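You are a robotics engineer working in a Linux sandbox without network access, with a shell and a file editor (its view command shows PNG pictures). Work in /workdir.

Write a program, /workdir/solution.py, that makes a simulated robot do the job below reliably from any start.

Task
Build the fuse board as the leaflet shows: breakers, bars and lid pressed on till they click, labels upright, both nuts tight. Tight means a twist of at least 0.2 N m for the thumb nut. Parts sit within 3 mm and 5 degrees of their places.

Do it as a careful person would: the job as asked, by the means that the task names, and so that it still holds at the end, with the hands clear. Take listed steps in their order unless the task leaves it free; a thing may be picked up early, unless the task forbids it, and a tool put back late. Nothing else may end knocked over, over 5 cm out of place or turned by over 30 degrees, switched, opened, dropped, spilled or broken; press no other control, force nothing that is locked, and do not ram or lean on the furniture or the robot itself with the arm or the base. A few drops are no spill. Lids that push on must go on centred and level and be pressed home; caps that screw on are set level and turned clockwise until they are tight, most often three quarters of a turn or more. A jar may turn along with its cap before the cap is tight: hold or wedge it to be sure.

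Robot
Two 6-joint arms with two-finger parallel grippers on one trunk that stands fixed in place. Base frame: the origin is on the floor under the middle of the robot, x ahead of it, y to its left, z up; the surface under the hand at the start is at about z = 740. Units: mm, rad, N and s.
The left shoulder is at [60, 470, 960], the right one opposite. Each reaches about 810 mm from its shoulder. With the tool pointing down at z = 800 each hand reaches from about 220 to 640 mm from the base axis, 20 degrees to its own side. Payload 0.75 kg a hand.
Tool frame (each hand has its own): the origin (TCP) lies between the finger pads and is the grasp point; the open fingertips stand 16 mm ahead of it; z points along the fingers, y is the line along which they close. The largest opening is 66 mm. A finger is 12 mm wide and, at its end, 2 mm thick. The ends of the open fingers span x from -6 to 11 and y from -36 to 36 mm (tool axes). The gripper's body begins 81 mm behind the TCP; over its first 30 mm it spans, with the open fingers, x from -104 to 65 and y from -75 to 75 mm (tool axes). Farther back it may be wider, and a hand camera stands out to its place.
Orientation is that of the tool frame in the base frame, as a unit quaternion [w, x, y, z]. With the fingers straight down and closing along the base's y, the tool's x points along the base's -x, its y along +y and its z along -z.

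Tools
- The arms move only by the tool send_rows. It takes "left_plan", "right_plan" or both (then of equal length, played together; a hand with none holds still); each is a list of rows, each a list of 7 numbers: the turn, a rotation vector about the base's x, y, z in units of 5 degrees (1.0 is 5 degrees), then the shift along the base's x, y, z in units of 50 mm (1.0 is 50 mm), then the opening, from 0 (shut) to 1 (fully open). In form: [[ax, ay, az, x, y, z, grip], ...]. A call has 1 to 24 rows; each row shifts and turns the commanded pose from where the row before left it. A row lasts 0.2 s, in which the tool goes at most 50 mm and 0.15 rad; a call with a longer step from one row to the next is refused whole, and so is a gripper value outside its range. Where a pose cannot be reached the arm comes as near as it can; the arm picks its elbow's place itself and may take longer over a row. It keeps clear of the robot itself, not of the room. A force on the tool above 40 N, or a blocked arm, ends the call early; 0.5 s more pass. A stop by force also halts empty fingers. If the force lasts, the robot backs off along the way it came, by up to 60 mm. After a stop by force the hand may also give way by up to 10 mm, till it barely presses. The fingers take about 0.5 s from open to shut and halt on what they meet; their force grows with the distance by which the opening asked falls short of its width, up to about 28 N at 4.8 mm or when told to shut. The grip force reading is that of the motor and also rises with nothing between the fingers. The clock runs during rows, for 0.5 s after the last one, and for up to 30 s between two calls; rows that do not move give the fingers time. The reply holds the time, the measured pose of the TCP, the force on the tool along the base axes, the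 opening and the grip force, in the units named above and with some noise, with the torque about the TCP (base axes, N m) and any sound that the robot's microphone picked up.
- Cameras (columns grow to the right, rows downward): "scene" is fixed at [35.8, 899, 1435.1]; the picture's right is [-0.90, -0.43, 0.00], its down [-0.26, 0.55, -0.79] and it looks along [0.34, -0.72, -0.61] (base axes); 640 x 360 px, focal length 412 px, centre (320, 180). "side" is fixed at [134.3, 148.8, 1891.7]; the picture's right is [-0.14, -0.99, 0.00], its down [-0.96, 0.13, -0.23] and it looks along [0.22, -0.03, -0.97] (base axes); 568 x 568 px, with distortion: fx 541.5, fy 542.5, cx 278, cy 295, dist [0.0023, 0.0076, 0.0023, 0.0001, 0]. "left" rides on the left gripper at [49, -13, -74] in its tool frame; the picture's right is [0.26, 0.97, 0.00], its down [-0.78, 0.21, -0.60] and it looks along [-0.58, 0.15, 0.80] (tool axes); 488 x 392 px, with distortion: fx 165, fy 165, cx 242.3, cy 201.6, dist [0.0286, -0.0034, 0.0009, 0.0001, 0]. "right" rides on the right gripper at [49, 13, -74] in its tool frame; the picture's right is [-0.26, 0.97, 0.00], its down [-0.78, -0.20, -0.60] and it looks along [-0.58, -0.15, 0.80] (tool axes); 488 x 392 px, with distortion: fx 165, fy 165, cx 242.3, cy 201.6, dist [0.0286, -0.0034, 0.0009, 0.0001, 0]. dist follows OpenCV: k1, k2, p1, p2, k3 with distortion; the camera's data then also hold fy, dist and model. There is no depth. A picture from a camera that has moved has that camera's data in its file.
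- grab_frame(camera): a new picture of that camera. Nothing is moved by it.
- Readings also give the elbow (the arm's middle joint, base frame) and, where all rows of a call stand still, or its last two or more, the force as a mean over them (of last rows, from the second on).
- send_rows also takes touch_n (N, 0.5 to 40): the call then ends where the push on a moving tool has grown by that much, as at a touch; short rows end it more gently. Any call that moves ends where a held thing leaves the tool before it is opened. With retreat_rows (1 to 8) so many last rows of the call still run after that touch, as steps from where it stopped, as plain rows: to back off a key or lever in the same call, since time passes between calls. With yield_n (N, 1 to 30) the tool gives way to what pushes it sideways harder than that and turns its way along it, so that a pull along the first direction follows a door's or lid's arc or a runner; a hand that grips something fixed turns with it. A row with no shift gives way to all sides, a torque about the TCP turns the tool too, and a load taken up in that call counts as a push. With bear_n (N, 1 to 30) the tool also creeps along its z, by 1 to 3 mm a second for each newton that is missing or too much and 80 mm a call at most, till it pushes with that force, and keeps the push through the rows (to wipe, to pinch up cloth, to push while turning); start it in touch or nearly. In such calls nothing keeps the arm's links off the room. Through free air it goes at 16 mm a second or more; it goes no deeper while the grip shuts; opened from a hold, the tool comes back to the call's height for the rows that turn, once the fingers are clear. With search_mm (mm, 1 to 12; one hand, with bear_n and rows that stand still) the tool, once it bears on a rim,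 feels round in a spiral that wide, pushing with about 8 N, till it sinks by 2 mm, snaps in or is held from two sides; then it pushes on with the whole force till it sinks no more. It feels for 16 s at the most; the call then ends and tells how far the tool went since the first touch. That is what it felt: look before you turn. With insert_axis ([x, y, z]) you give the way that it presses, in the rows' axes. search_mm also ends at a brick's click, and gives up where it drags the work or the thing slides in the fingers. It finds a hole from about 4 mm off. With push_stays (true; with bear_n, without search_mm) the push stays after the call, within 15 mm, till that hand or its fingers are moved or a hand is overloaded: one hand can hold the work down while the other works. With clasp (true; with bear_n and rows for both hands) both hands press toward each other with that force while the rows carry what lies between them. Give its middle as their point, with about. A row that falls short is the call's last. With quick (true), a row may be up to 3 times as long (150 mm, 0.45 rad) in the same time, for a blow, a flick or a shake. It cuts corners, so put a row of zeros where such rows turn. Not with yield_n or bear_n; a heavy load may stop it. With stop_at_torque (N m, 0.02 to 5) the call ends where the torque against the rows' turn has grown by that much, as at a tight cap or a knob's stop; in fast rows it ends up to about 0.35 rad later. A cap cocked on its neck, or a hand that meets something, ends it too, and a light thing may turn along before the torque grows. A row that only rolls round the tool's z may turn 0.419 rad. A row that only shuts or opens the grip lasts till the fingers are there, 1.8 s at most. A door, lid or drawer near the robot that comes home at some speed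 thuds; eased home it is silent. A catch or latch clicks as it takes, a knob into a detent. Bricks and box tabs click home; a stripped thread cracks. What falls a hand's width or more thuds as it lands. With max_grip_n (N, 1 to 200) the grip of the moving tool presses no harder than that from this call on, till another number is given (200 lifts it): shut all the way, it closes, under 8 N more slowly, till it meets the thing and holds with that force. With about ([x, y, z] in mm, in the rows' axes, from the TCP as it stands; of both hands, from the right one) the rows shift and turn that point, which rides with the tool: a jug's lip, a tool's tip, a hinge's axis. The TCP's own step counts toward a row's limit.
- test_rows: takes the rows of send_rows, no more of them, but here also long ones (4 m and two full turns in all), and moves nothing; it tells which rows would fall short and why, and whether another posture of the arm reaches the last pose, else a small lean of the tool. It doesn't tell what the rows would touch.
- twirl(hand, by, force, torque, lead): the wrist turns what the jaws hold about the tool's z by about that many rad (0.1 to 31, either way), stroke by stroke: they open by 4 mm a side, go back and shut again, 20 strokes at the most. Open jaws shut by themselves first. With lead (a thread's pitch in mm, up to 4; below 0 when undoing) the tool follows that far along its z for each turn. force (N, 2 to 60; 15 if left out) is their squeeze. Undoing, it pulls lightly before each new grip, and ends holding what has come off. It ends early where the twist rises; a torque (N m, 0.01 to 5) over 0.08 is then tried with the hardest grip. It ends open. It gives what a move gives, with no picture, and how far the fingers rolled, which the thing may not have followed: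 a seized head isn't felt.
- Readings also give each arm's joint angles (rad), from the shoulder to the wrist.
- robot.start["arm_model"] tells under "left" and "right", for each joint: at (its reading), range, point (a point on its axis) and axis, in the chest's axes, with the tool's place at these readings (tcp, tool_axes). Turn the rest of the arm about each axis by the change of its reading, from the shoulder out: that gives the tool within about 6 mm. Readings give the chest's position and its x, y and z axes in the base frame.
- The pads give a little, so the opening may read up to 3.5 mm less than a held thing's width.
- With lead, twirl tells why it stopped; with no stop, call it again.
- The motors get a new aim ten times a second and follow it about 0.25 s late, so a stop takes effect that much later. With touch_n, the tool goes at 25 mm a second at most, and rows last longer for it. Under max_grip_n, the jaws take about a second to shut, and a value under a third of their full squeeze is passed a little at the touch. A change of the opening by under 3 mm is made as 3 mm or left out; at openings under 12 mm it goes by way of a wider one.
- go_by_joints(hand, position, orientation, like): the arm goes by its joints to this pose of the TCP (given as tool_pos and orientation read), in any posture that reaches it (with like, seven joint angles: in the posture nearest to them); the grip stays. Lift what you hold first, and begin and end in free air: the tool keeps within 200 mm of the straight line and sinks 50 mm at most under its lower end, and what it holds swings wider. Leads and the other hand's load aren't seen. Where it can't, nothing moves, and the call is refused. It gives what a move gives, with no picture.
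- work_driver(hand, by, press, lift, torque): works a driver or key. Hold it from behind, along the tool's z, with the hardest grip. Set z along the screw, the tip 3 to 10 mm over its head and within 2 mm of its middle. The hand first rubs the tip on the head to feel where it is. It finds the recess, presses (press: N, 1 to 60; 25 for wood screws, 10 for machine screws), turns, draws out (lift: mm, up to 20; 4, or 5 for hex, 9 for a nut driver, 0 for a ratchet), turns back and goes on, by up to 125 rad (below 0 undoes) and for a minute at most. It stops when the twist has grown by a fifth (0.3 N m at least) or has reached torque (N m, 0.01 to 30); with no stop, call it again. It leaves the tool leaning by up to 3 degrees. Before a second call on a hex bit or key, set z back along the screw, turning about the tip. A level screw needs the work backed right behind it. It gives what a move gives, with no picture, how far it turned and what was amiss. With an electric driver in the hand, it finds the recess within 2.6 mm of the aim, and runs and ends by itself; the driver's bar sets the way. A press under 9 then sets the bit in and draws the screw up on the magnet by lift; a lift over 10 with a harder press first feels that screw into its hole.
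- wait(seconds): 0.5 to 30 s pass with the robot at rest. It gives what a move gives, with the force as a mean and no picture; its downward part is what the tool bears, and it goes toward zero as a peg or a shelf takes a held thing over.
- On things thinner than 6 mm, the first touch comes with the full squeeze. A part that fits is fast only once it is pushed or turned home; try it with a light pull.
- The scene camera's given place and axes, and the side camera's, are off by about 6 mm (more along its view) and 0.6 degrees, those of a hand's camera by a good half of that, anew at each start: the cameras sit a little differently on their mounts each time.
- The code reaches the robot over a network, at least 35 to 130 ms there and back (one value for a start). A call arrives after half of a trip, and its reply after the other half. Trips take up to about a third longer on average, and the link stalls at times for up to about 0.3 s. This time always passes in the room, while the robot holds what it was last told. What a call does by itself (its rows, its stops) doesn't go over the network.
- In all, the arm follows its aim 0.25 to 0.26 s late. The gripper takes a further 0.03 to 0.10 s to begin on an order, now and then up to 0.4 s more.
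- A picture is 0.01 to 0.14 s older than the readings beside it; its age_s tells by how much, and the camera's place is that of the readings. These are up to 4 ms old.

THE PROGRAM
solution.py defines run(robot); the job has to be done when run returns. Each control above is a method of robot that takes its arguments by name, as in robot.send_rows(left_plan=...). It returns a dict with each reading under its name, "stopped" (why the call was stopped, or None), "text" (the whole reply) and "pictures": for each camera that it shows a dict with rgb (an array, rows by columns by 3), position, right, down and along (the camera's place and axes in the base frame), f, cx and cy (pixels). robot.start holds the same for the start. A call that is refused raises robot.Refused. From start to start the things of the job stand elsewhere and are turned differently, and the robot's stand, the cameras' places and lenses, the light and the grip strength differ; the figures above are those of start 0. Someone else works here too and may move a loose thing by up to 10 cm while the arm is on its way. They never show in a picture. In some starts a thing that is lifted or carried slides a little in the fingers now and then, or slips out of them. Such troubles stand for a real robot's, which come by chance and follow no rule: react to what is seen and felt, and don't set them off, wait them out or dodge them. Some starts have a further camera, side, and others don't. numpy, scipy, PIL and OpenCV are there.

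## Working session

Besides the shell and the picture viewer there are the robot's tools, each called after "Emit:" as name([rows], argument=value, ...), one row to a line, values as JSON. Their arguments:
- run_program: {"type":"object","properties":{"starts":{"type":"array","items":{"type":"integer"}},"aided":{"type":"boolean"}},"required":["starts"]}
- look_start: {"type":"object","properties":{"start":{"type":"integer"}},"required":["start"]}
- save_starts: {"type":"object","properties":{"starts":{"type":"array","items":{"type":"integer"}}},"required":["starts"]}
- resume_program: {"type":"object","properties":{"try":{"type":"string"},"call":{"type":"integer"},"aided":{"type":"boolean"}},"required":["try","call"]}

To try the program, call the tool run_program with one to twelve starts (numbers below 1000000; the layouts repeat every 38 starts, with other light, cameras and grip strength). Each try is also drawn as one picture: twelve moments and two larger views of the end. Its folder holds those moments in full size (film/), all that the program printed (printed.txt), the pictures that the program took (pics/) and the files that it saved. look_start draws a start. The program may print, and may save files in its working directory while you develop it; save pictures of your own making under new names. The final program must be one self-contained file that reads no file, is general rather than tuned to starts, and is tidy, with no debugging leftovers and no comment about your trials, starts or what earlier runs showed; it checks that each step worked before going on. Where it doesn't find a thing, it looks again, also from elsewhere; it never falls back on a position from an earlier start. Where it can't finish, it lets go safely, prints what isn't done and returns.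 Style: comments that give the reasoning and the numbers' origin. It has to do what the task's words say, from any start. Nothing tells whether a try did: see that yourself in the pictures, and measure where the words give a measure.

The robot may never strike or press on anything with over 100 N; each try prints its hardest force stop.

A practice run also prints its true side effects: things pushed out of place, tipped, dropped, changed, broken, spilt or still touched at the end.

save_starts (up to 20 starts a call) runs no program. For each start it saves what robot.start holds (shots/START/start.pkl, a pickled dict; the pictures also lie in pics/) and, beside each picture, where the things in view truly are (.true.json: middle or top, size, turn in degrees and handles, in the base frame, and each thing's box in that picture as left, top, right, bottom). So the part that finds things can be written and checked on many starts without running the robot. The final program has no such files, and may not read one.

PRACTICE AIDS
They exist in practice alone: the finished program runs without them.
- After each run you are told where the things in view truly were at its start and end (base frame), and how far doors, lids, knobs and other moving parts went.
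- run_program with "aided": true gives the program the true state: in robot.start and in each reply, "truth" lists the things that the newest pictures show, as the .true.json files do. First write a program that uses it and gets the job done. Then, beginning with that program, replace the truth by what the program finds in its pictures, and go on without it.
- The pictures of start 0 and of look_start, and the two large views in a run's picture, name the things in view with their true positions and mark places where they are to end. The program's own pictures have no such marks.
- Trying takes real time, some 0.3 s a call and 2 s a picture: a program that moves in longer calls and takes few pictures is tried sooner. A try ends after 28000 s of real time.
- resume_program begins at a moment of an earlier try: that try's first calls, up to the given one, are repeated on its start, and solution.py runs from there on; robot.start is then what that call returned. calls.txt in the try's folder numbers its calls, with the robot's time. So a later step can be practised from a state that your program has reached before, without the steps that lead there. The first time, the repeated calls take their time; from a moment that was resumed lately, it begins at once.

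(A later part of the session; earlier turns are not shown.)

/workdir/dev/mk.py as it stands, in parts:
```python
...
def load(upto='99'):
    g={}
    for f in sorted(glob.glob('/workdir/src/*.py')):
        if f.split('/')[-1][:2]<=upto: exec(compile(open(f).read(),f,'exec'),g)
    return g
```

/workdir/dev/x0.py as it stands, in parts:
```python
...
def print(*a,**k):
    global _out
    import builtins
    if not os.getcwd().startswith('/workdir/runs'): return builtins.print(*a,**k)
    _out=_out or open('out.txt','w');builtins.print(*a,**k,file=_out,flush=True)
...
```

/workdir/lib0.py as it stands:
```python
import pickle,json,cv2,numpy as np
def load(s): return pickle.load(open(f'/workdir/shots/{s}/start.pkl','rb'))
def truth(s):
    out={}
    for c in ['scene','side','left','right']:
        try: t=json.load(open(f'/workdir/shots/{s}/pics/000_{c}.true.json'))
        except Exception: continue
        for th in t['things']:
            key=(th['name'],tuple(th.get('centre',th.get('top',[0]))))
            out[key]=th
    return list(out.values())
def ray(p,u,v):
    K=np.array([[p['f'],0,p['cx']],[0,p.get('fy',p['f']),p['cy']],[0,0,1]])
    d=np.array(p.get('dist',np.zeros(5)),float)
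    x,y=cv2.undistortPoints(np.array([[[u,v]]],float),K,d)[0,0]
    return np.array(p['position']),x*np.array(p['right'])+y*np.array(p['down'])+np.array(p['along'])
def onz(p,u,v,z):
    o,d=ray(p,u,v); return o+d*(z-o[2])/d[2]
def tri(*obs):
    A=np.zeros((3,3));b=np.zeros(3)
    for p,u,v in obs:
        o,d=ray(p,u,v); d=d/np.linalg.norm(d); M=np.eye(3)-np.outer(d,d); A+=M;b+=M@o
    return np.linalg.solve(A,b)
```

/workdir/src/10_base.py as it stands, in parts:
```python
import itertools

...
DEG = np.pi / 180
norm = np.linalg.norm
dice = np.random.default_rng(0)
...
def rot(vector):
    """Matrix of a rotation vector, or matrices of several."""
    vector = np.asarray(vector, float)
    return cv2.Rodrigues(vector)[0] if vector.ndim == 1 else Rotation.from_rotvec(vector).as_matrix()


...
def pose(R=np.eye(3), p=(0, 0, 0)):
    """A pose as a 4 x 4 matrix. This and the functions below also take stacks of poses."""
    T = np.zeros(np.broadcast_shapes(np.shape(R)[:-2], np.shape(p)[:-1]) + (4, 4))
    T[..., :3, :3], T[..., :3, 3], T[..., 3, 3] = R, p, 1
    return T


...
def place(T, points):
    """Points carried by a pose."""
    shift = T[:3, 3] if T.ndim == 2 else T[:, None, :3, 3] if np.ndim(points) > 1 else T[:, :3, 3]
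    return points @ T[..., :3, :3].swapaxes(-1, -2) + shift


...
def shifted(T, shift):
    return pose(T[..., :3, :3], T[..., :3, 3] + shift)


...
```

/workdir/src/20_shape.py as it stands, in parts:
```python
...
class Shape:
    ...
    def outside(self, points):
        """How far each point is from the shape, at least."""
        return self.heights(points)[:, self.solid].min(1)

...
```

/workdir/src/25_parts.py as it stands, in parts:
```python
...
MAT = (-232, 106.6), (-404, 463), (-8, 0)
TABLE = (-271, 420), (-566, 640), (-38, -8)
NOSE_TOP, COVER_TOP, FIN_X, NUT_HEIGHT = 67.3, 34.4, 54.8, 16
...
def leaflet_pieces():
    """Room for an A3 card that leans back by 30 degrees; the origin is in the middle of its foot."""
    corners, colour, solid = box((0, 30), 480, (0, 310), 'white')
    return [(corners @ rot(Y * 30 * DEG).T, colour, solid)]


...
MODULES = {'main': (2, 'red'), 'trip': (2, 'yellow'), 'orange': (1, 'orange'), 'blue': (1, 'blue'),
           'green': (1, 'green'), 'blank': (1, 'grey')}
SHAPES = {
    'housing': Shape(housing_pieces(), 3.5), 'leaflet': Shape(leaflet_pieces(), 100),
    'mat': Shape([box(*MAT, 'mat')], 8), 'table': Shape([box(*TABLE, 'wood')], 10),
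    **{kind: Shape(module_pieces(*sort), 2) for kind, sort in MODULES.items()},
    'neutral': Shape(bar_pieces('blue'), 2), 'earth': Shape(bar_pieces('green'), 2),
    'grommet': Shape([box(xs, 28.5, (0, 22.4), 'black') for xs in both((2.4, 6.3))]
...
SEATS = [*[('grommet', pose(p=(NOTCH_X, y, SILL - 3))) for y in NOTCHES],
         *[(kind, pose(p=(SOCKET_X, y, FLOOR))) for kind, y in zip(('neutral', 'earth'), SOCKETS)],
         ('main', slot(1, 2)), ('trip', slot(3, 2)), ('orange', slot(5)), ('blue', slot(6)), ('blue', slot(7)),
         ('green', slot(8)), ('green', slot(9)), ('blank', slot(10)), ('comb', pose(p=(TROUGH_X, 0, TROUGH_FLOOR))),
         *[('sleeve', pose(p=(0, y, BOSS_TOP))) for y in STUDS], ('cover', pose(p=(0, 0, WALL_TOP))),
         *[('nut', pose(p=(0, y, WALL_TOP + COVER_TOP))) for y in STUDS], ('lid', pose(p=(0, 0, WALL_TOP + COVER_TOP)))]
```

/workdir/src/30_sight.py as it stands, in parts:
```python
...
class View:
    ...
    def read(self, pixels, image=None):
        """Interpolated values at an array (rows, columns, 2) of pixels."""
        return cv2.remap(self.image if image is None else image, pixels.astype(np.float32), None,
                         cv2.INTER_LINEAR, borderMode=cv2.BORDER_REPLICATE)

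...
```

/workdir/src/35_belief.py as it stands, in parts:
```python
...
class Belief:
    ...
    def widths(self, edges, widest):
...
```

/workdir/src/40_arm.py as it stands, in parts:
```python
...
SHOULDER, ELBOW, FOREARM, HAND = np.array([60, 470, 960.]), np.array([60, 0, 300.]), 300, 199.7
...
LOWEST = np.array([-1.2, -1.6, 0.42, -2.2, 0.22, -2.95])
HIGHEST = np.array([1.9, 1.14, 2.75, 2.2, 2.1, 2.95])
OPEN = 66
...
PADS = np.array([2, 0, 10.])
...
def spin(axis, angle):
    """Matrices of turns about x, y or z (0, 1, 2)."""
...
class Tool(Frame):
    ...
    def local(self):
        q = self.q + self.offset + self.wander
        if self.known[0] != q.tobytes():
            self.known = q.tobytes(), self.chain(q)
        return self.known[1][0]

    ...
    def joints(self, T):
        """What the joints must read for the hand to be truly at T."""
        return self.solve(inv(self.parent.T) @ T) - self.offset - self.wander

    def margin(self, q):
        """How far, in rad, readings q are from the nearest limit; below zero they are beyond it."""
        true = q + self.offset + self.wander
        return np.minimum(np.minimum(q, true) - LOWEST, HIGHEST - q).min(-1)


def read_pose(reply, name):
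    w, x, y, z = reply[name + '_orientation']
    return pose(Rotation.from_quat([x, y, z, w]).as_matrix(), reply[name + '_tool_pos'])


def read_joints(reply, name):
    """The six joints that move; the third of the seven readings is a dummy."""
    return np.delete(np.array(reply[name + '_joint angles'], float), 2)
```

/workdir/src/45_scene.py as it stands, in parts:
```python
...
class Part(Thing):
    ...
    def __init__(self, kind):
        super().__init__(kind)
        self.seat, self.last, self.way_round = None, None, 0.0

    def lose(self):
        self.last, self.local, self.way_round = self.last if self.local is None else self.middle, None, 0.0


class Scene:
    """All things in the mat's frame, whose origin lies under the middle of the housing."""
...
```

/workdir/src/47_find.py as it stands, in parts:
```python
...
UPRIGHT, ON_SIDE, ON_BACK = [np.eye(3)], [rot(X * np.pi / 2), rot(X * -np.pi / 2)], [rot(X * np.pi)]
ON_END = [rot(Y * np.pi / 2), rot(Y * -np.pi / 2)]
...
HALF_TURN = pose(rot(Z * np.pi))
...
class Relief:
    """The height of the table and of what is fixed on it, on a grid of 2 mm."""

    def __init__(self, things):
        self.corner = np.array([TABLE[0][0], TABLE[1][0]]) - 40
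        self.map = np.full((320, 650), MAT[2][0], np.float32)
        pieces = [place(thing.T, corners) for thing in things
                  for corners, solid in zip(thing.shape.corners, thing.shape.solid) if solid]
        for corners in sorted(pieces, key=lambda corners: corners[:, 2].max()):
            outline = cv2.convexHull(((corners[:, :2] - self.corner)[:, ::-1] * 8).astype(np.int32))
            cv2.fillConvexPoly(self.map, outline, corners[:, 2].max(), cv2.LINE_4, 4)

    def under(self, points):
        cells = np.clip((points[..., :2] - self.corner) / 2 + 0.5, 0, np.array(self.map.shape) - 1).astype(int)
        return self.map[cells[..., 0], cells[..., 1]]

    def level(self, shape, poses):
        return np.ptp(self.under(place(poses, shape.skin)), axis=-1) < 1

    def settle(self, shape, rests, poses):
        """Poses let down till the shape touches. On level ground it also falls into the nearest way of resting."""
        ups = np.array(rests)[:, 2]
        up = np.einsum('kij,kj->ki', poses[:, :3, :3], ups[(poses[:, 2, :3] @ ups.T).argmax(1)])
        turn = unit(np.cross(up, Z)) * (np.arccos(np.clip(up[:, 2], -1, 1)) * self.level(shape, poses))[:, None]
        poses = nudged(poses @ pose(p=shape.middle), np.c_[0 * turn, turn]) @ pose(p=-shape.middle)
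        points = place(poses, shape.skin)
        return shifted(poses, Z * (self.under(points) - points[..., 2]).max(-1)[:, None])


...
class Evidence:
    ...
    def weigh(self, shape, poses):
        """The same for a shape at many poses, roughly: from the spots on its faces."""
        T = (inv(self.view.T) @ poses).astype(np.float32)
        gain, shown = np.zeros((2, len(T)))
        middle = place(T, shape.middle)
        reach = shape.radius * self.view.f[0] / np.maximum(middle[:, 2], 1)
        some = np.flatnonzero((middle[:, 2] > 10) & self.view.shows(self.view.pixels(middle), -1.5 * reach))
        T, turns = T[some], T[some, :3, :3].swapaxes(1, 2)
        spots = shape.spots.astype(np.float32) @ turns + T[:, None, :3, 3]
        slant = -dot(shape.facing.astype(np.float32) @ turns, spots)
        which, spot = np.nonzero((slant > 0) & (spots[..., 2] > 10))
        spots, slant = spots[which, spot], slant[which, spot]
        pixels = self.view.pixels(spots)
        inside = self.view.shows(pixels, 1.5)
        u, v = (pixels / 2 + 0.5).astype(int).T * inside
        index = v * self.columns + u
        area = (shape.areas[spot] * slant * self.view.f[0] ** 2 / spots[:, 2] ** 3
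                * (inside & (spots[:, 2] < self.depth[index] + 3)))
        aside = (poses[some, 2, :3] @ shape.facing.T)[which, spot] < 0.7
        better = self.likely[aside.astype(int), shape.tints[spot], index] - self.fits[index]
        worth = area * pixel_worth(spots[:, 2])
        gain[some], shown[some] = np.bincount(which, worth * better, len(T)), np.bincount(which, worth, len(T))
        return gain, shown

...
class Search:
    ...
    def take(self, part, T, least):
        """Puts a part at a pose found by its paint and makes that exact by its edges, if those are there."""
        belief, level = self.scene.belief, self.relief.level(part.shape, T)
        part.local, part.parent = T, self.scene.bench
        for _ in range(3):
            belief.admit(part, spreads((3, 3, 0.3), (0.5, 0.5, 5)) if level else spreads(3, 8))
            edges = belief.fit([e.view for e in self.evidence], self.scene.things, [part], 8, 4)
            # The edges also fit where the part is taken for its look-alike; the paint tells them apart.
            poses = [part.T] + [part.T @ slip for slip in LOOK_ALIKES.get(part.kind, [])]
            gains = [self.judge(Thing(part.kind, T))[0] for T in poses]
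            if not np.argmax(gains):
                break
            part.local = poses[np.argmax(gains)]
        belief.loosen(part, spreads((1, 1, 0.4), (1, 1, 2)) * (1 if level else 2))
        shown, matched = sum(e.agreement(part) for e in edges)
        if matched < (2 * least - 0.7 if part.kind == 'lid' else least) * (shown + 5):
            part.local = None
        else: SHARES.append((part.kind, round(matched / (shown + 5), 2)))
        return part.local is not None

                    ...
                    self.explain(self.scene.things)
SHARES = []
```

```bash
cd /workdir/src && python - <<'E'
import re
def sub(f,a,b):
    s=open(f).read(); assert s.count(a)==1,(f,a,s.count(a)); open(f,'w').write(s.replace(a,b))
sub('47_find.py','''    """The height of the table and of what is fixed on it, on a grid of 2 mm."""

    def __init__(self, things):
        self.corner = np.array([TABLE[0][0], TABLE[1][0]]) - 40
        self.map = np.full((320, 650), MAT[2][0], np.float32)''','''    """The height of the table and of some things on it, on a grid of 1 mm that reaches from trunk to leaflet."""

    def __init__(self, things):
        self.corner = np.array([-440, -640])
        self.map = np.full((760, 1320), MAT[2][0], np.float32)''')
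sub('47_find.py','[:, ::-1] * 8).astype','[:, ::-1] * 16).astype')
sub('47_find.py','''    def under(self, points):
        cells = np.clip((points[..., :2] - self.corner) / 2 + 0.5, 0, np.array(self.map.shape) - 1).astype(int)
        return self.map[cells[..., 0], cells[..., 1]]
''','''    def cells(self, points):
        return tuple(np.clip(points[..., k] - self.corner[k] + 0.5, 0, self.map.shape[k] - 1).astype(np.int32)
                     for k in (0, 1))

    def under(self, points):
        return self.map[self.cells(points)]
''')
sub('47_find.py','''        else: SHARES.append((part.kind, round(matched / (shown + 5), 2)))
''','')
sub('47_find.py','SHARES = []\n','')
sub('25_parts.py','''    """Room for an A3 card that leans back by 30 degrees; the origin is in the middle of its foot."""
    corners, colour, solid = box((0, 30), 480, (0, 310), 'white')
    return [(corners @ rot(Y * 30 * DEG).T, colour, solid)]''','''    """Room, in steps, for an A3 card that leans back by 30 degrees; the origin is in the middle of its foot."""
    return [box((10 * k, 200), 480, (0, 17 * (k + 1)), 'white') for k in range(15)]''')
sub('45_scene.py','''        self.seat, self.last, self.way_round = None, None, 0.0

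    def lose(self):
        self.last, self.local, self.way_round = self.last if self.local is None else self.middle, None, 0.0
''','''        self.seat, self.last, self.checked = None, None, False

    def lose(self):
        self.last, self.local = self.last if self.local is None else self.middle, None
''')
sub('40_arm.py','''        return np.minimum(np.minimum(q, true) - LOWEST, HIGHEST - q).min(-1)
''','''        return np.minimum(np.minimum(q, true) - LOWEST, HIGHEST - q).min(-1)

    def slack(self, T, rise=0):
        """The margin at many poses and straight above them, where it may be a little less."""
        wrists = T[:, :3, 3] - HAND * T[:, :3, 2] - place(self.parent.T, self.shoulder)
        slack, near = np.full(len(T), -1.0), np.flatnonzero(norm(wrists, axis=1) < norm(ELBOW) + FOREARM + 10)
        low, high = self.joints(T[near]), self.joints(shifted(T[near], Z * rise))
        slack[near] = np.minimum(self.margin(low), self.margin(high) + 0.05) - (np.abs(high - low).max(1) > 1.2)
        return slack
''')
s=open('40_arm.py').read().rstrip('\n')+'\n';open('40_arm.py','w').write(s)
E
cat > 48_room.py <<'E'


# ---------------------------------------------------------------- room for the hand

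def gripper_balls():
    """Balls that fill the gripper: middle in the tool's frame, radius, and the finger (1, -1) that carries it."""
    finger = [(17, 14.5, -48, 11), (10, 16, -70, 12), (-10, 16, -70, 12)]
    for z in (15.5, 12, 8, 3, -3, -10, -18, -26, -35, -45, -55):
        back, front, inner, outer = (np.interp(-z, (-15.75, 35, 57), ends) for ends in
                                     ((-2.35, -20.7, -28.5), (7.55, 17.8, 18), (0, 5, 6.5), (1.4, 23.1, 24)))
        r = min(int((15.75 - z) / 12), 4)
        finger += [(x, y, z, r) for x in np.linspace(back + r, front - r, int((front - back) / (6 + 2 * r)) + 2)
                   for y in (inner + r, outer - r)]
    rail = [(x, y, -96, 15) for x in (-8, 8) for y in range(-60, 61, 20)]
    camera = [ball for side in (1, -1) for ball in ((54, 14 * side, -82, 17), (32, 10 * side, -95, 15))]
    body = [(-84, 0, -130, 28), (-50, 0, -145, 22), (0, 0, -140, 38), (0, 0, -200, 45)]
    balls = np.array([(x, side * y, z, r, side) for x, y, z, r in finger for side in (1, -1)]
                     + [(*ball, 0) for ball in rail + camera + body], np.float32)
    return balls[:, :3], balls[:, 3].astype(np.int32), balls[:, 4]


BALLS, RADII, CARRIERS = gripper_balls()
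# The jaws open by at least this much more than what they hold: twice the error of a move on either side.
PLAY = 6
# The room that a hand may have to spare, in steps.
SPARES = 0, 2, 4, 7


def balls_at(opening):
    return BALLS + np.multiply.outer(np.multiply.outer(opening, CARRIERS / 2), Y).astype(np.float32)


class Room(Relief):
    """A relief with copies in which all things have grown sideways by 0 to 60 mm."""

    def __init__(self, things):
        super().__init__(things)
        self.grown = np.empty((61, *self.map.shape), np.uint8)
        self.grown[0] = np.clip(self.map + 10.5, 0, 255)
        for k in range(60):
            # Crosses and squares by turns add up to an octagon.
            kernel = cv2.getStructuringElement(cv2.MORPH_RECT if k % 2 else cv2.MORPH_CROSS, (3, 3))
            self.grown[k + 1] = cv2.dilate(self.grown[k], kernel)

    def headroom(self, points, radii, spare):
        """How far the lowest of some balls is above whatever is under it or within spare mm of that."""
        return (points[..., 2] - radii + 10 - self.grown[(radii + spare, *self.cells(points))]).min(-1)

    def leeway(self, T, openings):
        """For hands at many poses: how many of the steps of spare room each has. None means that it collides."""
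        steps = np.zeros(len(T), int)
        for first in range(0, len(T), 1000):
            some = np.arange(first, min(first + 1000, len(T)))
            points = place(T[some].astype(np.float32), balls_at(openings[some]))
            for spare in SPARES:
                free = self.headroom(points, RADII, spare) > 0.3
                some, points = some[free], points[free]
                steps[some] += 1
        return steps
E
cat > 60_plan.py <<'E'


# ---------------------------------------------------------------- planning

BAR_HOLDS = ([(Y, 55.5, (x, 0, 19), abs(x) / 4) for x in (0, 2.5, -2.5)] + [(X, 13.4, (0, 0, 19), 0.5)]
             + [(Z, 33.4, (x, 0, 16.7), 2) for x in (2.5, -2.5)])
# Where a part may be held: the line along which the jaws close, its width there, the middle of the pads, and a
# cost. Holds beside the middle keep the fingertips off the mat where a thin part lies flat.
HOLDS = {
    **{kind: [(X, 44.2, (0, y, 58.5), 0.6 * (y != 0)) for y in (0, 3 * slots, -3 * slots)]
       + [(Y, 18 * slots - 1.5, (0, 0, 56), 1)] for kind, (slots, _) in MODULES.items()},
    'neutral': BAR_HOLDS, 'earth': BAR_HOLDS,
    'grommet': [(X, 12.6, (0, 0, z), 0) for z in (13.5, 9)]
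    + [(axis, width, (x, 0, 11.2), 0.5) for axis, width in ((Y, 28.5), (Z, 22.4)) for x in (2.5, -2.5)],
    'sleeve': [(X, 15.8, (0, y, z), abs(y) / 4) for y in (0, 2.5, -2.5) for z in (10, 30)],
    'nut': [(X, 25.3, (0, 0, z), 0) for z in (5.5, 10.5)],
    # The comb's teeth leave room for a finger only at the ends of its spine. A tooth serves to set it upright.
    'comb': [(X, 9.8, (0, y, 19.5), 0) for y in (75.5, -75.5)] + [(Y, 7.2, (13, y, 23.2), 6) for y in (9, -9)]
    + [(Z, 23.8, (2, 0, 11.9), 2)],
    'cover': [(X, 8.4, (x, 0, 43), 0) for x in (FIN_X, -FIN_X)],
    'lid': [(X, 57.3, (0, y, 14), abs(y) / 10) for y in (0, 25, -25, 50, -50)],
}
ROUND = 'sleeve', 'nut'
# The ways in which a part is put down between two legs. None of them rolls or tips.
SET_DOWN = {'grommet': UPRIGHT + ON_END + ON_SIDE, 'neutral': UPRIGHT + ON_END, 'earth': UPRIGHT + ON_END,
            **{kind: UPRIGHT + ON_SIDE for kind in MODULES}}
# A leg is one pick and one place. Costs are in the same units: risk and time, by judgement.
LEG_COST, CRAMP_COSTS = 8, np.array([np.inf, 7, 3, 1, 0])
HOVER = 40
DOWN = np.diag([-1., 1, -1])


def overturned(kind):
    """The turn that stands a part on its head in the same place."""
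    middle = SHAPES[kind].middle
    return pose(p=middle) @ pose(rot(X * np.pi)) @ pose(p=-middle)


def spins(kind):
    """Turns of a round part, which make no difference to it. Half a turn will do: the jaws are alike."""
    return pose(spin(2, np.arange(0, 180, 15) * DEG if kind in ROUND else np.zeros(1)))


def ways_round(kind):
    """The ways round in which a part fits its seat. Labels, levers and the comb's teeth leave only one."""
    if kind in ROUND:
        return np.vstack([spins(kind), overturned(kind) @ spins(kind)])
    return np.array([np.eye(4)] + [HALF_TURN] * (kind in ('grommet', 'neutral', 'earth', 'blank', 'cover', 'lid')))


@functools.cache
def grasps_of(kind):
    """The poses of the tool in a part's frame at which only the pads meet the part, with width and cost."""
    found, angles = [], np.arange(0, 360, 7.5) * DEG
    for (axis, width, point, cost), sense in itertools.product(HOLDS[kind], (1, -1)):
        across = np.roll(axis, 1)
        R = rot(np.outer(angles, axis)) @ np.c_[np.cross(sense * axis, across), sense * axis, across]
        poses = pose(R, point - R @ PADS)
        points = place(poses, balls_at(min(width + PLAY, OPEN)))
        clear = (SHAPES[kind].outside(points.reshape(-1, 3)).reshape(len(poses), -1) > RADII + 0.3).all(1)
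        found += [(T, width, cost) for T in poses[clear]]
    return tuple(np.array(column) for column in zip(*found))


@dataclasses.dataclass
class Leg:
    """A hand takes a part, which lies at start, in a grasp and brings it to goal, which may be its seat."""
    cost: float
    hand: str
    part: Part
    start: np.ndarray
    grasp: np.ndarray
    width: float
    goal: np.ndarray
    seats: bool


class Planner:
    """Weighs poses of the hands among all things but one part, and finds that part's way to its seat."""

    def __init__(self, scene, part=None):
        self.scene, self.part, self.names = scene, part, list(scene.hands)
        self.room = Room([thing for thing in scene.things if thing is not part] + scene.hazards)

    def effort(self, T, widths, rise):
        """The cost for either hand of being at poses T, and of coming there from rise mm above."""
        slack = np.array([hand.tool.slack(T, rise) for hand in self.scene.hands.values()])
        leeway, some = np.zeros(len(T), int), np.flatnonzero(slack.max(0) > 0)
        leeway[some] = self.room.leeway(T[some], np.minimum(np.broadcast_to(widths, len(T))[some] + PLAY, OPEN))
        # Best are fingers that point down, jaws that close level and a camera that looks down on the work.
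        bearing = 4 * (1 + T[:, 2, 2]) + 6 * T[:, 2, 1] ** 2 + 2 * (1 + T[:, 2, :3] @ (-0.6, 0, 0.8))
        return np.where(slack > 0, bearing + CRAMP_COSTS[leeway] + 3 * np.exp(-np.abs(slack) / 0.08), np.inf)

    def costs(self, poses, grasps, widths, rise=HOVER):
        """The effort by hand, pose of the part and grasp."""
        flat = poses.reshape(-1, 4, 4)
        down, skew = (flat[:, 2, :3] @ grasps[:, :3, k].T for k in (2, 1))
        i, j = np.nonzero((down < -0.25) & (np.abs(skew) < 0.75))
        costs = np.full((2, len(flat), len(grasps)), np.inf, np.float32)
        costs[:, i, j] = self.effort(flat[i] @ grasps[j], widths[j], rise)
        return costs.reshape(2, *poses.shape[:-2], len(grasps))

    def spots(self, count):
        """Random poses of the part on bare mat, most of them where both arms reach, and the cost of each."""
        shape, tries = self.part.shape, 12 * count
        R = spin(2, dice.uniform(0, 7, tries)) @ dice.choice(SET_DOWN.get(self.part.kind, UPRIGHT), tries)
        shoulders = place(self.scene.base.T, SHOULDER * (1, 0, 1))
        middles = np.c_[dice.triangular(MAT[0][0], MAT[0][0], MAT[0][1], tries),
                        shoulders[1] + dice.laplace(0, 150, tries)]
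        poses = pose(R, np.c_[middles - (R @ shape.middle)[:, :2], -(R @ shape.hull.T)[:, 2].min(1)])
        points = place(poses, np.vstack([shape.hull, shape.spots[::2]])) * (1, 1, 0)
        on_mat = (SHAPES['mat'].outside(points.reshape(-1, 3) - 4 * Z).reshape(tries, -1) < -3.9).all(1)
        some = np.flatnonzero(on_mat & (self.room.headroom(points, 0, 8) >= 0))[:count]
        return poses[some], 1.0 * (self.room.headroom(points[some], 0, 18) < 0)

    def starts(self):
        """The part's pose, in all turns that are the same to it. One of them has a round part's x level."""
        T = self.part.T
        if self.part.kind in ROUND:
            T = T @ pose(spin(2, np.arctan2(-T[2, 0], T[2, 1])))
        return T @ spins(self.part.kind)

    def first_leg(self, seat, rise, count=500):
        """The first leg of the cheapest way to a seat, by up to three places on the mat."""
        kind, (grasps, widths, charges) = self.part.kind, grasps_of(self.part.kind)
        starts, seats = self.starts(), seat @ ways_round(kind)
        picking, seating = self.costs(starts, grasps, widths), self.costs(seats, grasps, widths, rise)
        # By hand and grasp: the cost of the rest of the way once the part is held so, and where it goes next.
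        direct = seating.min(1)
        onward, via, opening = direct, None, picking.min(1) + charges + LEG_COST
        if (opening + direct).min() > opening.min() + direct.min() + LEG_COST + 2:
            spots, crowding = self.spots(count // 4 if kind in ROUND else count)
            spots = spots[:, None] @ spins(kind)
            there = self.costs(spots, grasps, widths)
            for _ in range(3 * (len(spots) > 0)):
                beyond = (there + (charges + LEG_COST + onward)[:, None, None]).min((0, 2, 3)) + crowding
                via = (there + beyond[:, None, None]).reshape(2, -1, len(grasps))
                onward = np.minimum(direct, via.min(1))
        h, g = np.unravel_index((opening + onward).argmin(), direct.shape)
        last = direct[h, g] <= onward[h, g]
        goal = seats[seating[h, :, g].argmin()] if last else spots.reshape(-1, 4, 4)[via[h, :, g].argmin()]
        return Leg((opening + onward)[h, g], self.names[h], self.part, starts[picking[h, :, g].argmin()],
                   grasps[g], widths[g], goal, last)
E
sed -i 's/^import itertools/import dataclasses\nimport functools\nimport itertools/' 10_base.py
cd ../dev; sed -i 's/g={}$/import types;m=types.ModuleType("sol");sys.modules["sol"]=m;g=m.__dict__/; s/    return g$/    return {k:v for k,v in g.items() if not k.startswith("__")}/' mk.py; cat mk.py
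cat > p1.py <<'E'
"offline planner test"
import sys,pickle,time;sys.path[:0]=['/workdir/dev','/workdir']
import mk;globals().update(mk.load('60'))
np.set_printoptions(precision=0,suppress=True,linewidth=200)
OVER={'grommet':45,'neutral':35,'earth':35,'comb':45,'sleeve':75,'cover':45,'nut':35,'lid':35}
def scene(s):
    F=pickle.load(open(f'/workdir/dev/found{s}.pkl','rb'));S=Scene();S.base.local=F[-1][1]
    for p,(k,T) in zip(S.parts,F): p.local,p.parent=T,S.bench
    return S
def lean(T): return int(np.arccos(-T[2,2])/DEG+.5)
if __name__=='__main__':
  for s in map(int,sys.argv[1:]):
    S=scene(s);out=[];t=time.time();n=0
    for kind,seat in SEATS:
        C=[p for p in S.parts if p.kind==kind and p.seat is None and p.local is not None];txt=kind[:5]+':'
        if not C: out.append(txt+'lost');continue
        for k in range(5):
            leg=min((Planner(S,p).first_leg(shifted(seat,Z*{'comb':5,'nut':7}.get(kind,0)),OVER.get(kind,85)) for p in C),key=lambda l:l.cost);p=leg.part;C=[p]
            if k==0: txt+='%.0f '%leg.cost
            if leg.cost==np.inf: break
            txt+='%s%d>%d(%d)'%(leg.hand[0],lean(leg.start@leg.grasp),lean(leg.goal@leg.grasp),leg.width);p.local=leg.goal;n+=1
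            if leg.seats: break
        p.local=p.seat=seat;out.append(txt)
    print(s,S.base.local[:2,3],'%.0fs'%(time.time()-t),n,'legs',' | '.join(out),flush=True)
E
OMP_NUM_THREADS=1 timeout 500 python p1.py 0 1
```

```text
import glob,sys,types
def source(upto='99'):
    return ''.join(open(f).read() for f in sorted(glob.glob('/workdir/src/*.py')) if f.split('/')[-1][:2]<=upto)
def load(upto='99'):
    import types;m=types.ModuleType("sol");sys.modules["sol"]=m;g=m.__dict__
    for f in sorted(glob.glob('/workdir/src/*.py')):
        if f.split('/')[-1][:2]<=upto: exec(compile(open(f).read(),f,'exec'),g)
    return {k:v for k,v in g.items() if not k.startswith("__")}
0 [-531.  -98.] 22s 32 legs gromm:11 l16>23(12) | gromm:18 r8>8(12)l15>15(12) | gromm:23 l37>52(28)l15>15(12) | neutr:10 l15>15(55) | earth:26 r9>8(55)l45>45(55) | main:23 r22>68(44)l23>23(44) | trip:20 l27>52(44)l15>15(44) | orang:19 r15>15(44)l15>15(44) | blue:19 r15>15(44)l23>23(44) | blue:21 r23>23(16)l23>23(44) | green:20 r15>15(44)l23>23(44) | green:20 r15>15(44)l30>30(44) | blank:24 r15>15(44)r38>52(44) | comb:16 l0>0(9) | sleev:9 l15>15(15) | sleev:10 r37>38(15) | cover:9 l0>0(8) | nut:18 r10>30(25)l15>15(25) | nut:10 r13>38(25) | lid:9 l15>15(57)
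1 [-533.  -94.] 12s 26 legs gromm:10 l15>15(12) | gromm:10 l15>15(12) | gromm:11 r22>23(12) | neutr:21 l8>8(55)l45>45(55) | earth:23 l9>8(55)l45>45(55) | main:inf  | trip:21 r29>60(44)l15>15(44) | orang:19 r22>22(44)l15>15(44) | blue:19 r15>15(44)l15>15(44) | blue:21 r23>23(16)l23>23(44) | green:19 r15>15(44)l23>23(44) | green:20 r15>15(44)l30>30(44) | blank:15 r37>53(44) | comb:16 l0>0(9) | sleev:9 l30>30(15) | sleev:inf  | cover:9 l15>15(8) | nut:9 l16>15(25) | nut:9 r22>23(25) | lid:9 l15>15(57)
```

```bash
cd /workdir/src && python - <<'E'
s=open('60_plan.py').read()
a=s.index('@dataclasses.dataclass');b=s.index('class Planner')
s=s[:a]+'''# A hand takes a part, which lies at start, in a grasp and brings it to goal: its seat, if the leg is the last.
Leg = collections.namedtuple('Leg', 'cost hand part start grasp width goal last')


'''+s[b:]
open('60_plan.py','w').write(s)
E
sed -i 's/^import dataclasses/import collections/' 10_base.py; cd ../dev; sed -i 's/leg.seats/leg.last/' p1.py
(OMP_NUM_THREADS=1 timeout 500 python p1.py 2 3 5 7 8 > /tmp/a.txt &  OMP_NUM_THREADS=1 timeout 500 python p1.py 9 14 15 16 37 > /tmp/b.txt; wait); cat /tmp/a.txt /tmp/b.txt | python -c "
import sys,re
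for l in sys.stdin:
    h,*r=re.split(r' legs | \| ',l.strip());print(h,[x for x in r if 'inf' in x or 'lost' in x or int(re.search(r':(\d+)',x).group(1))>25])"
```

```text
2 [-630.  -48.] 10s 12 ['neutr:inf ', 'earth:inf ', 'trip:inf ', 'orang:inf ', 'blue:inf ', 'blue:inf ', 'green:inf ', 'green:inf ', 'blank:inf ', 'comb:inf ', 'sleev:lost', 'lid:inf']
3 [-535. -101.] 20s 26 ['earth:inf ', 'nut:inf ']
5 [-526.  -99.] 17s 28 ['earth:27 l44>38(55)l45>45(55)', 'main:33 r1>0(44)r30>60(44)l30>30(44)', 'nut:lost']
7 [-532.  -99.] 23s 28 ['main:inf ']
8 [-577.   -0.] 10s 13 ['gromm:28 r38>53(22)r53>38(12)', 'neutr:inf ', 'earth:inf ', 'main:inf ', 'trip:inf ', 'orang:inf ', 'blue:inf ', 'blue:inf ', 'comb:inf ']
9 [-533.  -97.] 18s 27 ['main:inf ']
14 [-582.  -48.] 22s 22 ['gromm:36 r15>15(28)r38>52(28)r22>22(12)', 'earth:inf ', 'blue:inf ', 'blue:inf ', 'green:inf ', 'green:inf ', 'blank:inf ']
15 [-529.  -48.] 17s 21 ['earth:inf ', 'main:inf ', 'comb:inf ']
16 [-535.  -97.] 24s 30 ['main:31 r1>0(44)l30>60(44)l15>15(44)']
37 [-531. -199.] 20s 28 ['gromm:31 l15>15(28)l45>45(28)l15>15(12)', 'blue:inf ']
```

```bash
cd /workdir/dev; cat > p2.py <<'E'
from p1 import *
def skewed(kind,a):
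    G,W,C=grasps_of(kind)
    if a==0: return G,W
    K=[pose(p=PADS)@pose(rot(X*s*a*DEG))@pose(p=-PADS) for s in(1,-1)]
    return np.vstack([G@k for k in K]),np.r_[W,W]
for off in [(0,0),(0,50),(0,100),(0,-50),(0,-100),(50,50),(50,0),(50,-50),(50,-100),(100,-50)]:
    S=Scene();S.base.local=pose(p=(-531-off[0],-99-off[1],-748));out=[]
    for p,(kind,seat) in zip(S.parts,SEATS):
        P=Planner(S,p);r=[]
        for a in(0,5,10,15,20):
            G,W=skewed(kind,a);seats=shifted(seat,Z*{'comb':5,'nut':7}.get(kind,0))@ways_round(kind)
            c=P.costs(seats,G,W,OVER.get(kind,85))
            if c.min()<np.inf:
                h,i,g=np.unravel_index(c.argmin(),c.shape)
                if a or c.min()>9: out.append('%s%d:skew%d %s%d w%d c%.0f'%(kind[:5],seat[1,3],a,'lr'[h],lean(seats[i]@G[g]),W[g],c.min()))
                break
        else: out.append('%s%d:NONE'%(kind[:5],seat[1,3]))
        p.local=p.seat=seat;p.parent=S.bench
    print(off,' | '.join(out),flush=True)
E
OMP_NUM_THREADS=1 timeout 550 python p2.py; python - <<'E'
import pickle
st=pickle.load(open('/workdir/shots/0/start.pkl','rb'))
for j in st['arm_model']['left']['joints'] if 'joints' in st['arm_model']['left'] else [st['arm_model']['left']]: print(j)
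E
```

```text
(0, 0) 
(0, 50) 
(0, 100) 
(0, -50) earth-48:NONE
(0, -100) 
(50, 50) 
(50, 0) earth-48:NONE | green-45:skew5 l38 w44 c5 | green-63:skew5 l38 w44 c6 | blank-81:skew10 r53 w44 c8
(50, -50) earth-48:NONE | blue-27:skew10 l31 w44 c6 | green-45:skew10 r46 w44 c6 | green-63:skew5 r53 w44 c5 | blank-81:skew5 r45 w44 c4
(50, -100) neutr48:NONE | earth-48:NONE | trip36:skew5 l45 w44 c5 | orang9:skew5 l53 w44 c7 | blue-9:skew5 r53 w44 c5 | blue-27:skew5 r45 w44 c4 | comb0:skew5 r9 w9 c8
(100, -50) gromm0:skew0 l30 w12 c9 | neutr48:NONE | earth-48:NONE | trip36:skew10 l46 w44 c7 | orang9:skew15 l47 w44 c10 | blue-9:NONE | blue-27:NONE | green-45:NONE | green-63:NONE | blank-81:NONE | comb0:skew5 l9 w9 c9 | lid0:skew10 l46 w57 c6
{'at': [0.88122, 0.16738, 0.0, 1.33116, 0.0007, 1.65684, 0.88], 'range': [[-3.05433, 3.05433], [-1.81514, 1.22173], [0.0, 0.0], [0.03491, 3.10669], [-3.05433, 3.05433], [-1.8326, 2.19911], [-3.05433, 3.05433]], 'point': [[60.0, 470.0, -48.0], [60.0, 470.0, 0.0], [60.0, 470.0, 0.0], [129.1, 386.1, 285.9], [256.0, 232.2, 300.3], [319.5, 155.3, 307.6], [318.5, 156.3, 202.8]], 'axis': [[0.0, 0.0, -1.0], [0.7716, 0.6362, 0.0], [0.0, 0.0, 0.0], [0.7716, 0.6362, 0.0], [-0.6345, 0.7695, -0.0723], [0.7716, 0.6361, -0.0007], [0.0093, -0.0101, 0.9999]], 'slides': [False, False, False, False, False, False, False], 'tcp': [317.7, 157.3, 107.9], 'tool_axes': [[-1.0, 0.0004, 0.0085], [0.0005, 0.9999, 0.0101], [-0.0085, 0.0101, -0.9999]]}
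```

```bash
cd /workdir/dev; cat > p3.py <<'E'
from p1 import *
import lib0
print([(t['name'],t['size']) for t in lib0.truth(0) if 'bar' in t['name']], [(t['name'],t['size'],t['tilt']) for t in lib0.truth(1) if 'bar' in t['name']])
for off,n in [((0,-50),4),((50,0),4),((50,-50),4),((50,-100),3),((100,-50),4)]:
    S=Scene();S.base.local=pose(p=(-531-off[0],-99-off[1],-748))
    for p,(kind,seat) in list(zip(S.parts,SEATS))[:n]: p.local=p.seat=seat;p.parent=S.bench
    kind,seat=SEATS[n];P=Planner(S,S.parts[n]);print(off,kind)
    G0,W,C=grasps_of(kind)
    for a in(0,8,15):
      for w in(55.5,13.4):
        G=np.vstack([G0[W==w]@pose(p=PADS)@pose(rot(X*s*a*DEG))@pose(p=-PADS) for s in(1,-1)]);T=seat@G;T=T[T[:,2,2]<-.2]
        for h in S.hands.values():
            sl=h.tool.slack(T,35);ok=np.flatnonzero(sl>0)
            if not len(ok): continue
            pts=place(T[ok],balls_at(w+6));hr=pts[...,2]-RADII+10-P.room.grown[(RADII,*P.room.cells(pts))]
            k=hr.min(1).argmax();b=hr[k].argmin()
            print('  skew',a,'w',w,h.name,'leans',min(lean(t) for t in T[ok]),max(lean(t) for t in T[ok]),'best',lean(T[ok][k]),'cam',T[ok][k][2,0].round(1),'head %.0f'%hr[k,b],'ball',BALLS[b],RADII[b],'at',pts[k,b])
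E
OMP_NUM_THREADS=1 timeout 550 python p3.py
```

```text
[('neutral bar', [56.0, 14.0, 34.0]), ('earth bar', [56.0, 14.0, 34.0])] [('neutral bar', [56.0, 14.0, 34.0], 90), ('earth bar', [56.0, 14.0, 34.0], 90)]
(0, -50) earth
  skew 15 w 55.5 left leans 47 61 best 47 cam 0.7 head -3 ball [-2. -2. 16.] 0 at [ 70. -18.  10.]
  skew 15 w 55.5 right leans 47 61 best 47 cam -0.7 head -22 ball [ 10. -16. -70.] 12 at [  12. -114.   63.]
(50, 0) earth
  skew 15 w 55.5 left leans 47 61 best 47 cam 0.7 head -3 ball [-2. -2. 16.] 0 at [ 70. -18.  10.]
(50, -50) earth
(50, -100) neutral
  skew 15 w 55.5 left leans 47 61 best 47 cam -0.7 head -22 ball [ 10.  16. -70.] 12 at [  9. 114.  63.]
(100, -50) earth
```

```bash
cd /workdir/src && python - <<'E'
def sub(f,a,b):
    s=open(f).read(); assert s.count(a)==1,(f,a,s.count(a)); open(f,'w').write(s.replace(a,b))
sub('40_arm.py','1.9, 1.14,','1.9, 1.19,')
sub('60_plan.py','''def grasps_of(kind):
    """The poses of the tool in a part's frame at which only the pads meet the part, with width and cost."""
    found, angles = [], np.arange(0, 360, 7.5) * DEG
    for (axis, width, point, cost), sense in itertools.product(HOLDS[kind], (1, -1)):
        across = np.roll(axis, 1)
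        R = rot(np.outer(angles, axis)) @ np.c_[np.cross(sense * axis, across), sense * axis, across]
        poses = pose(R, point - R @ PADS)
        points = place(poses, balls_at(min(width + PLAY, OPEN)))
        clear = (SHAPES[kind].outside(points.reshape(-1, 3)).reshape(len(poses), -1) > RADII + 0.3).all(1)
        found += [(T, width, cost) for T in poses[clear]]
''','''def grasps_of(kind, skews):
    """The poses of the tool in a part's frame at which only the pads meet the part, with width and cost.
    Jaws that close askew by a few degrees still hold by friction, and each degree adds 3 mm to the reach."""
    found, angles = [], np.arange(0, 360, 7.5) * DEG
    for (axis, width, point, cost), sense, skew in itertools.product(HOLDS[kind], (1, -1), skews):
        across = np.roll(axis, 1)
        R = rot(np.outer(angles, axis)) @ np.c_[np.cross(sense * axis, across), sense * axis, across]
        R = R @ spin(0, skew * DEG)
        poses, width = pose(R, point - R @ PADS), width / np.cos(skew * DEG) + 0.12 * abs(skew)
        points = place(poses, balls_at(min(width + PLAY, OPEN)))
        clear = (SHAPES[kind].outside(points.reshape(-1, 3)).reshape(len(poses), -1) > RADII + 0.3).all(1)
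        found += [(T, width, cost + (skew / 6) ** 2) for T in poses[clear]]
''')
sub('60_plan.py','def first_leg(self, seat, rise, count=500):','def first_leg(self, seat, rise, skews=(0,), count=500):')
sub('60_plan.py','grasps_of(self.part.kind)','grasps_of(self.part.kind, skews)')
E
cd ../dev; python - <<'E'
s=open('p1.py').read()
s=s.replace("""            leg=min((Planner(S,p).first_leg(shifted(seat,Z*{'comb':5,'nut':7}.get(kind,0)),OVER.get(kind,85)) for p in C),key=lambda l:l.cost);p=leg.part;C=[p]
""","""            goal=shifted(seat,Z*{'comb':5,'nut':7}.get(kind,2))
            for sk in((0,),(0,7,-7,13,-13)):
                leg=min((Planner(S,p).first_leg(goal,OVER.get(kind,85),sk) for p in C),key=lambda l:l.cost)
                if leg.cost<np.inf: break
            p=leg.part;C=[p];txt+='*'*(len(sk)>1)
            if leg.cost==np.inf:
                P=Planner(S,p);G,W,_=grasps_of(kind,sk);a=P.costs(P.starts(),G,W).min((1,2));b=P.costs(goal@ways_round(kind),G,W,OVER.get(kind,85)).min((1,2))
                bl=[]
                if a.min()==np.inf:
                    for o in S.loose:
                        if o is not p and norm(o.middle-p.middle)<o.shape.radius+150:
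                            T,o.local=o.local,None
                            if Planner(S,p).costs(P.starts(),G,W).min()<np.inf: bl.append(o.kind)
                            o.local=T
                txt+='[%s t%d pick%s seat%s %s]'%(p.middle,np.arccos(p.T[2,2])/DEG,a,b,bl)
""")
open('p1.py','w').write(s)
E
cat > p1.sh <<'E'
(OMP_NUM_THREADS=1 timeout 560 python p1.py 1 3 5 7 8 > /tmp/a.txt &  OMP_NUM_THREADS=1 timeout 560 python p1.py 9 14 15 16 37 > /tmp/b.txt; wait); cat /tmp/a.txt /tmp/b.txt | python -c "
import sys,re
for l in sys.stdin:
    h,*r=re.split(r' legs | \| ',l.strip());print(h,[x for x in r if 'inf' in x or 'lost' in x or '*' in x or int(re.search(r':(\d+)',x).group(1))>29])"
E
bash p1.sh
```

```text
1 [-533.  -94.] 16s 27 ['main:*24 r13>68(45)l15>15(44)', "sleev:*[[ -9. 215.   8.] t89 pick[inf inf] seat[2. 1.] ['cover']]inf "]
3 [-535. -101.] 18s 25 ["earth:*[[  27. -313.    7.] t90 pick[inf inf] seat[ 1. inf] ['main', 'orange']]inf ", 'nut:*14 r7>75(26)']
5 [-526.  -99.] 16s 27 ['earth:32 l13>0(33)l45>45(55)', 'main:31 r1>0(44)r38>52(44)l15>15(44)', 'nut:lost']
7 [-532.  -99.] 26s 30 ['main:*28 r23>68(46)l15>15(44)']
8 [-577.   -0.] 13s 18 ['neutr:*[[-195.   -5.    8.] t88 pick[0. 0.] seat[inf inf] []]inf ', 'earth:*[[ -38. -418.    4.] t99 pick[inf  0.] seat[inf inf] []]inf ', 'main:*[[ 126. -335.   16.] t98 pick[inf inf] seat[ 1. inf] []]inf ', 'orang:*17 r46>45(45)', 'blue:*16 r45>45(45)', 'comb:*[[-134.   86.   13.] t0 pick[0. 0.] seat[inf inf] []]inf ']
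9 [-533.  -97.] 18s 28 ['main:*33 r11>10(45)l30>60(44)l15>15(44)']
14 [-582.  -48.] 25s 28 ['gromm:35 r15>15(28)r38>52(28)r22>22(12)', 'earth:*[[-229. -303.    5.] t94 pick[inf  0.] seat[inf inf] []]inf ', 'blue:*21 r54>54(46)', 'green:*17 r45>45(45)', 'green:*16 r45>45(45)']
15 [-529.  -48.] 27s 23 ['earth:*37 r7>8(55)*l38>52(55)*l45>45(56)', 'main:*[[ 126. -346.   16.] t92 pick[inf inf] seat[ 0. inf] []]inf ', 'comb:*[[-262.   -3.   -4.] t54 pick[inf inf] seat[ 3. inf] []]inf ']
16 [-535.  -97.] 22s 29 ['main:31 r1>0(44)r30>60(44)l15>15(44)']
37 [-531. -199.] 18s 29 ['gromm:31 l15>15(28)l45>45(28)l0>0(12)']
```

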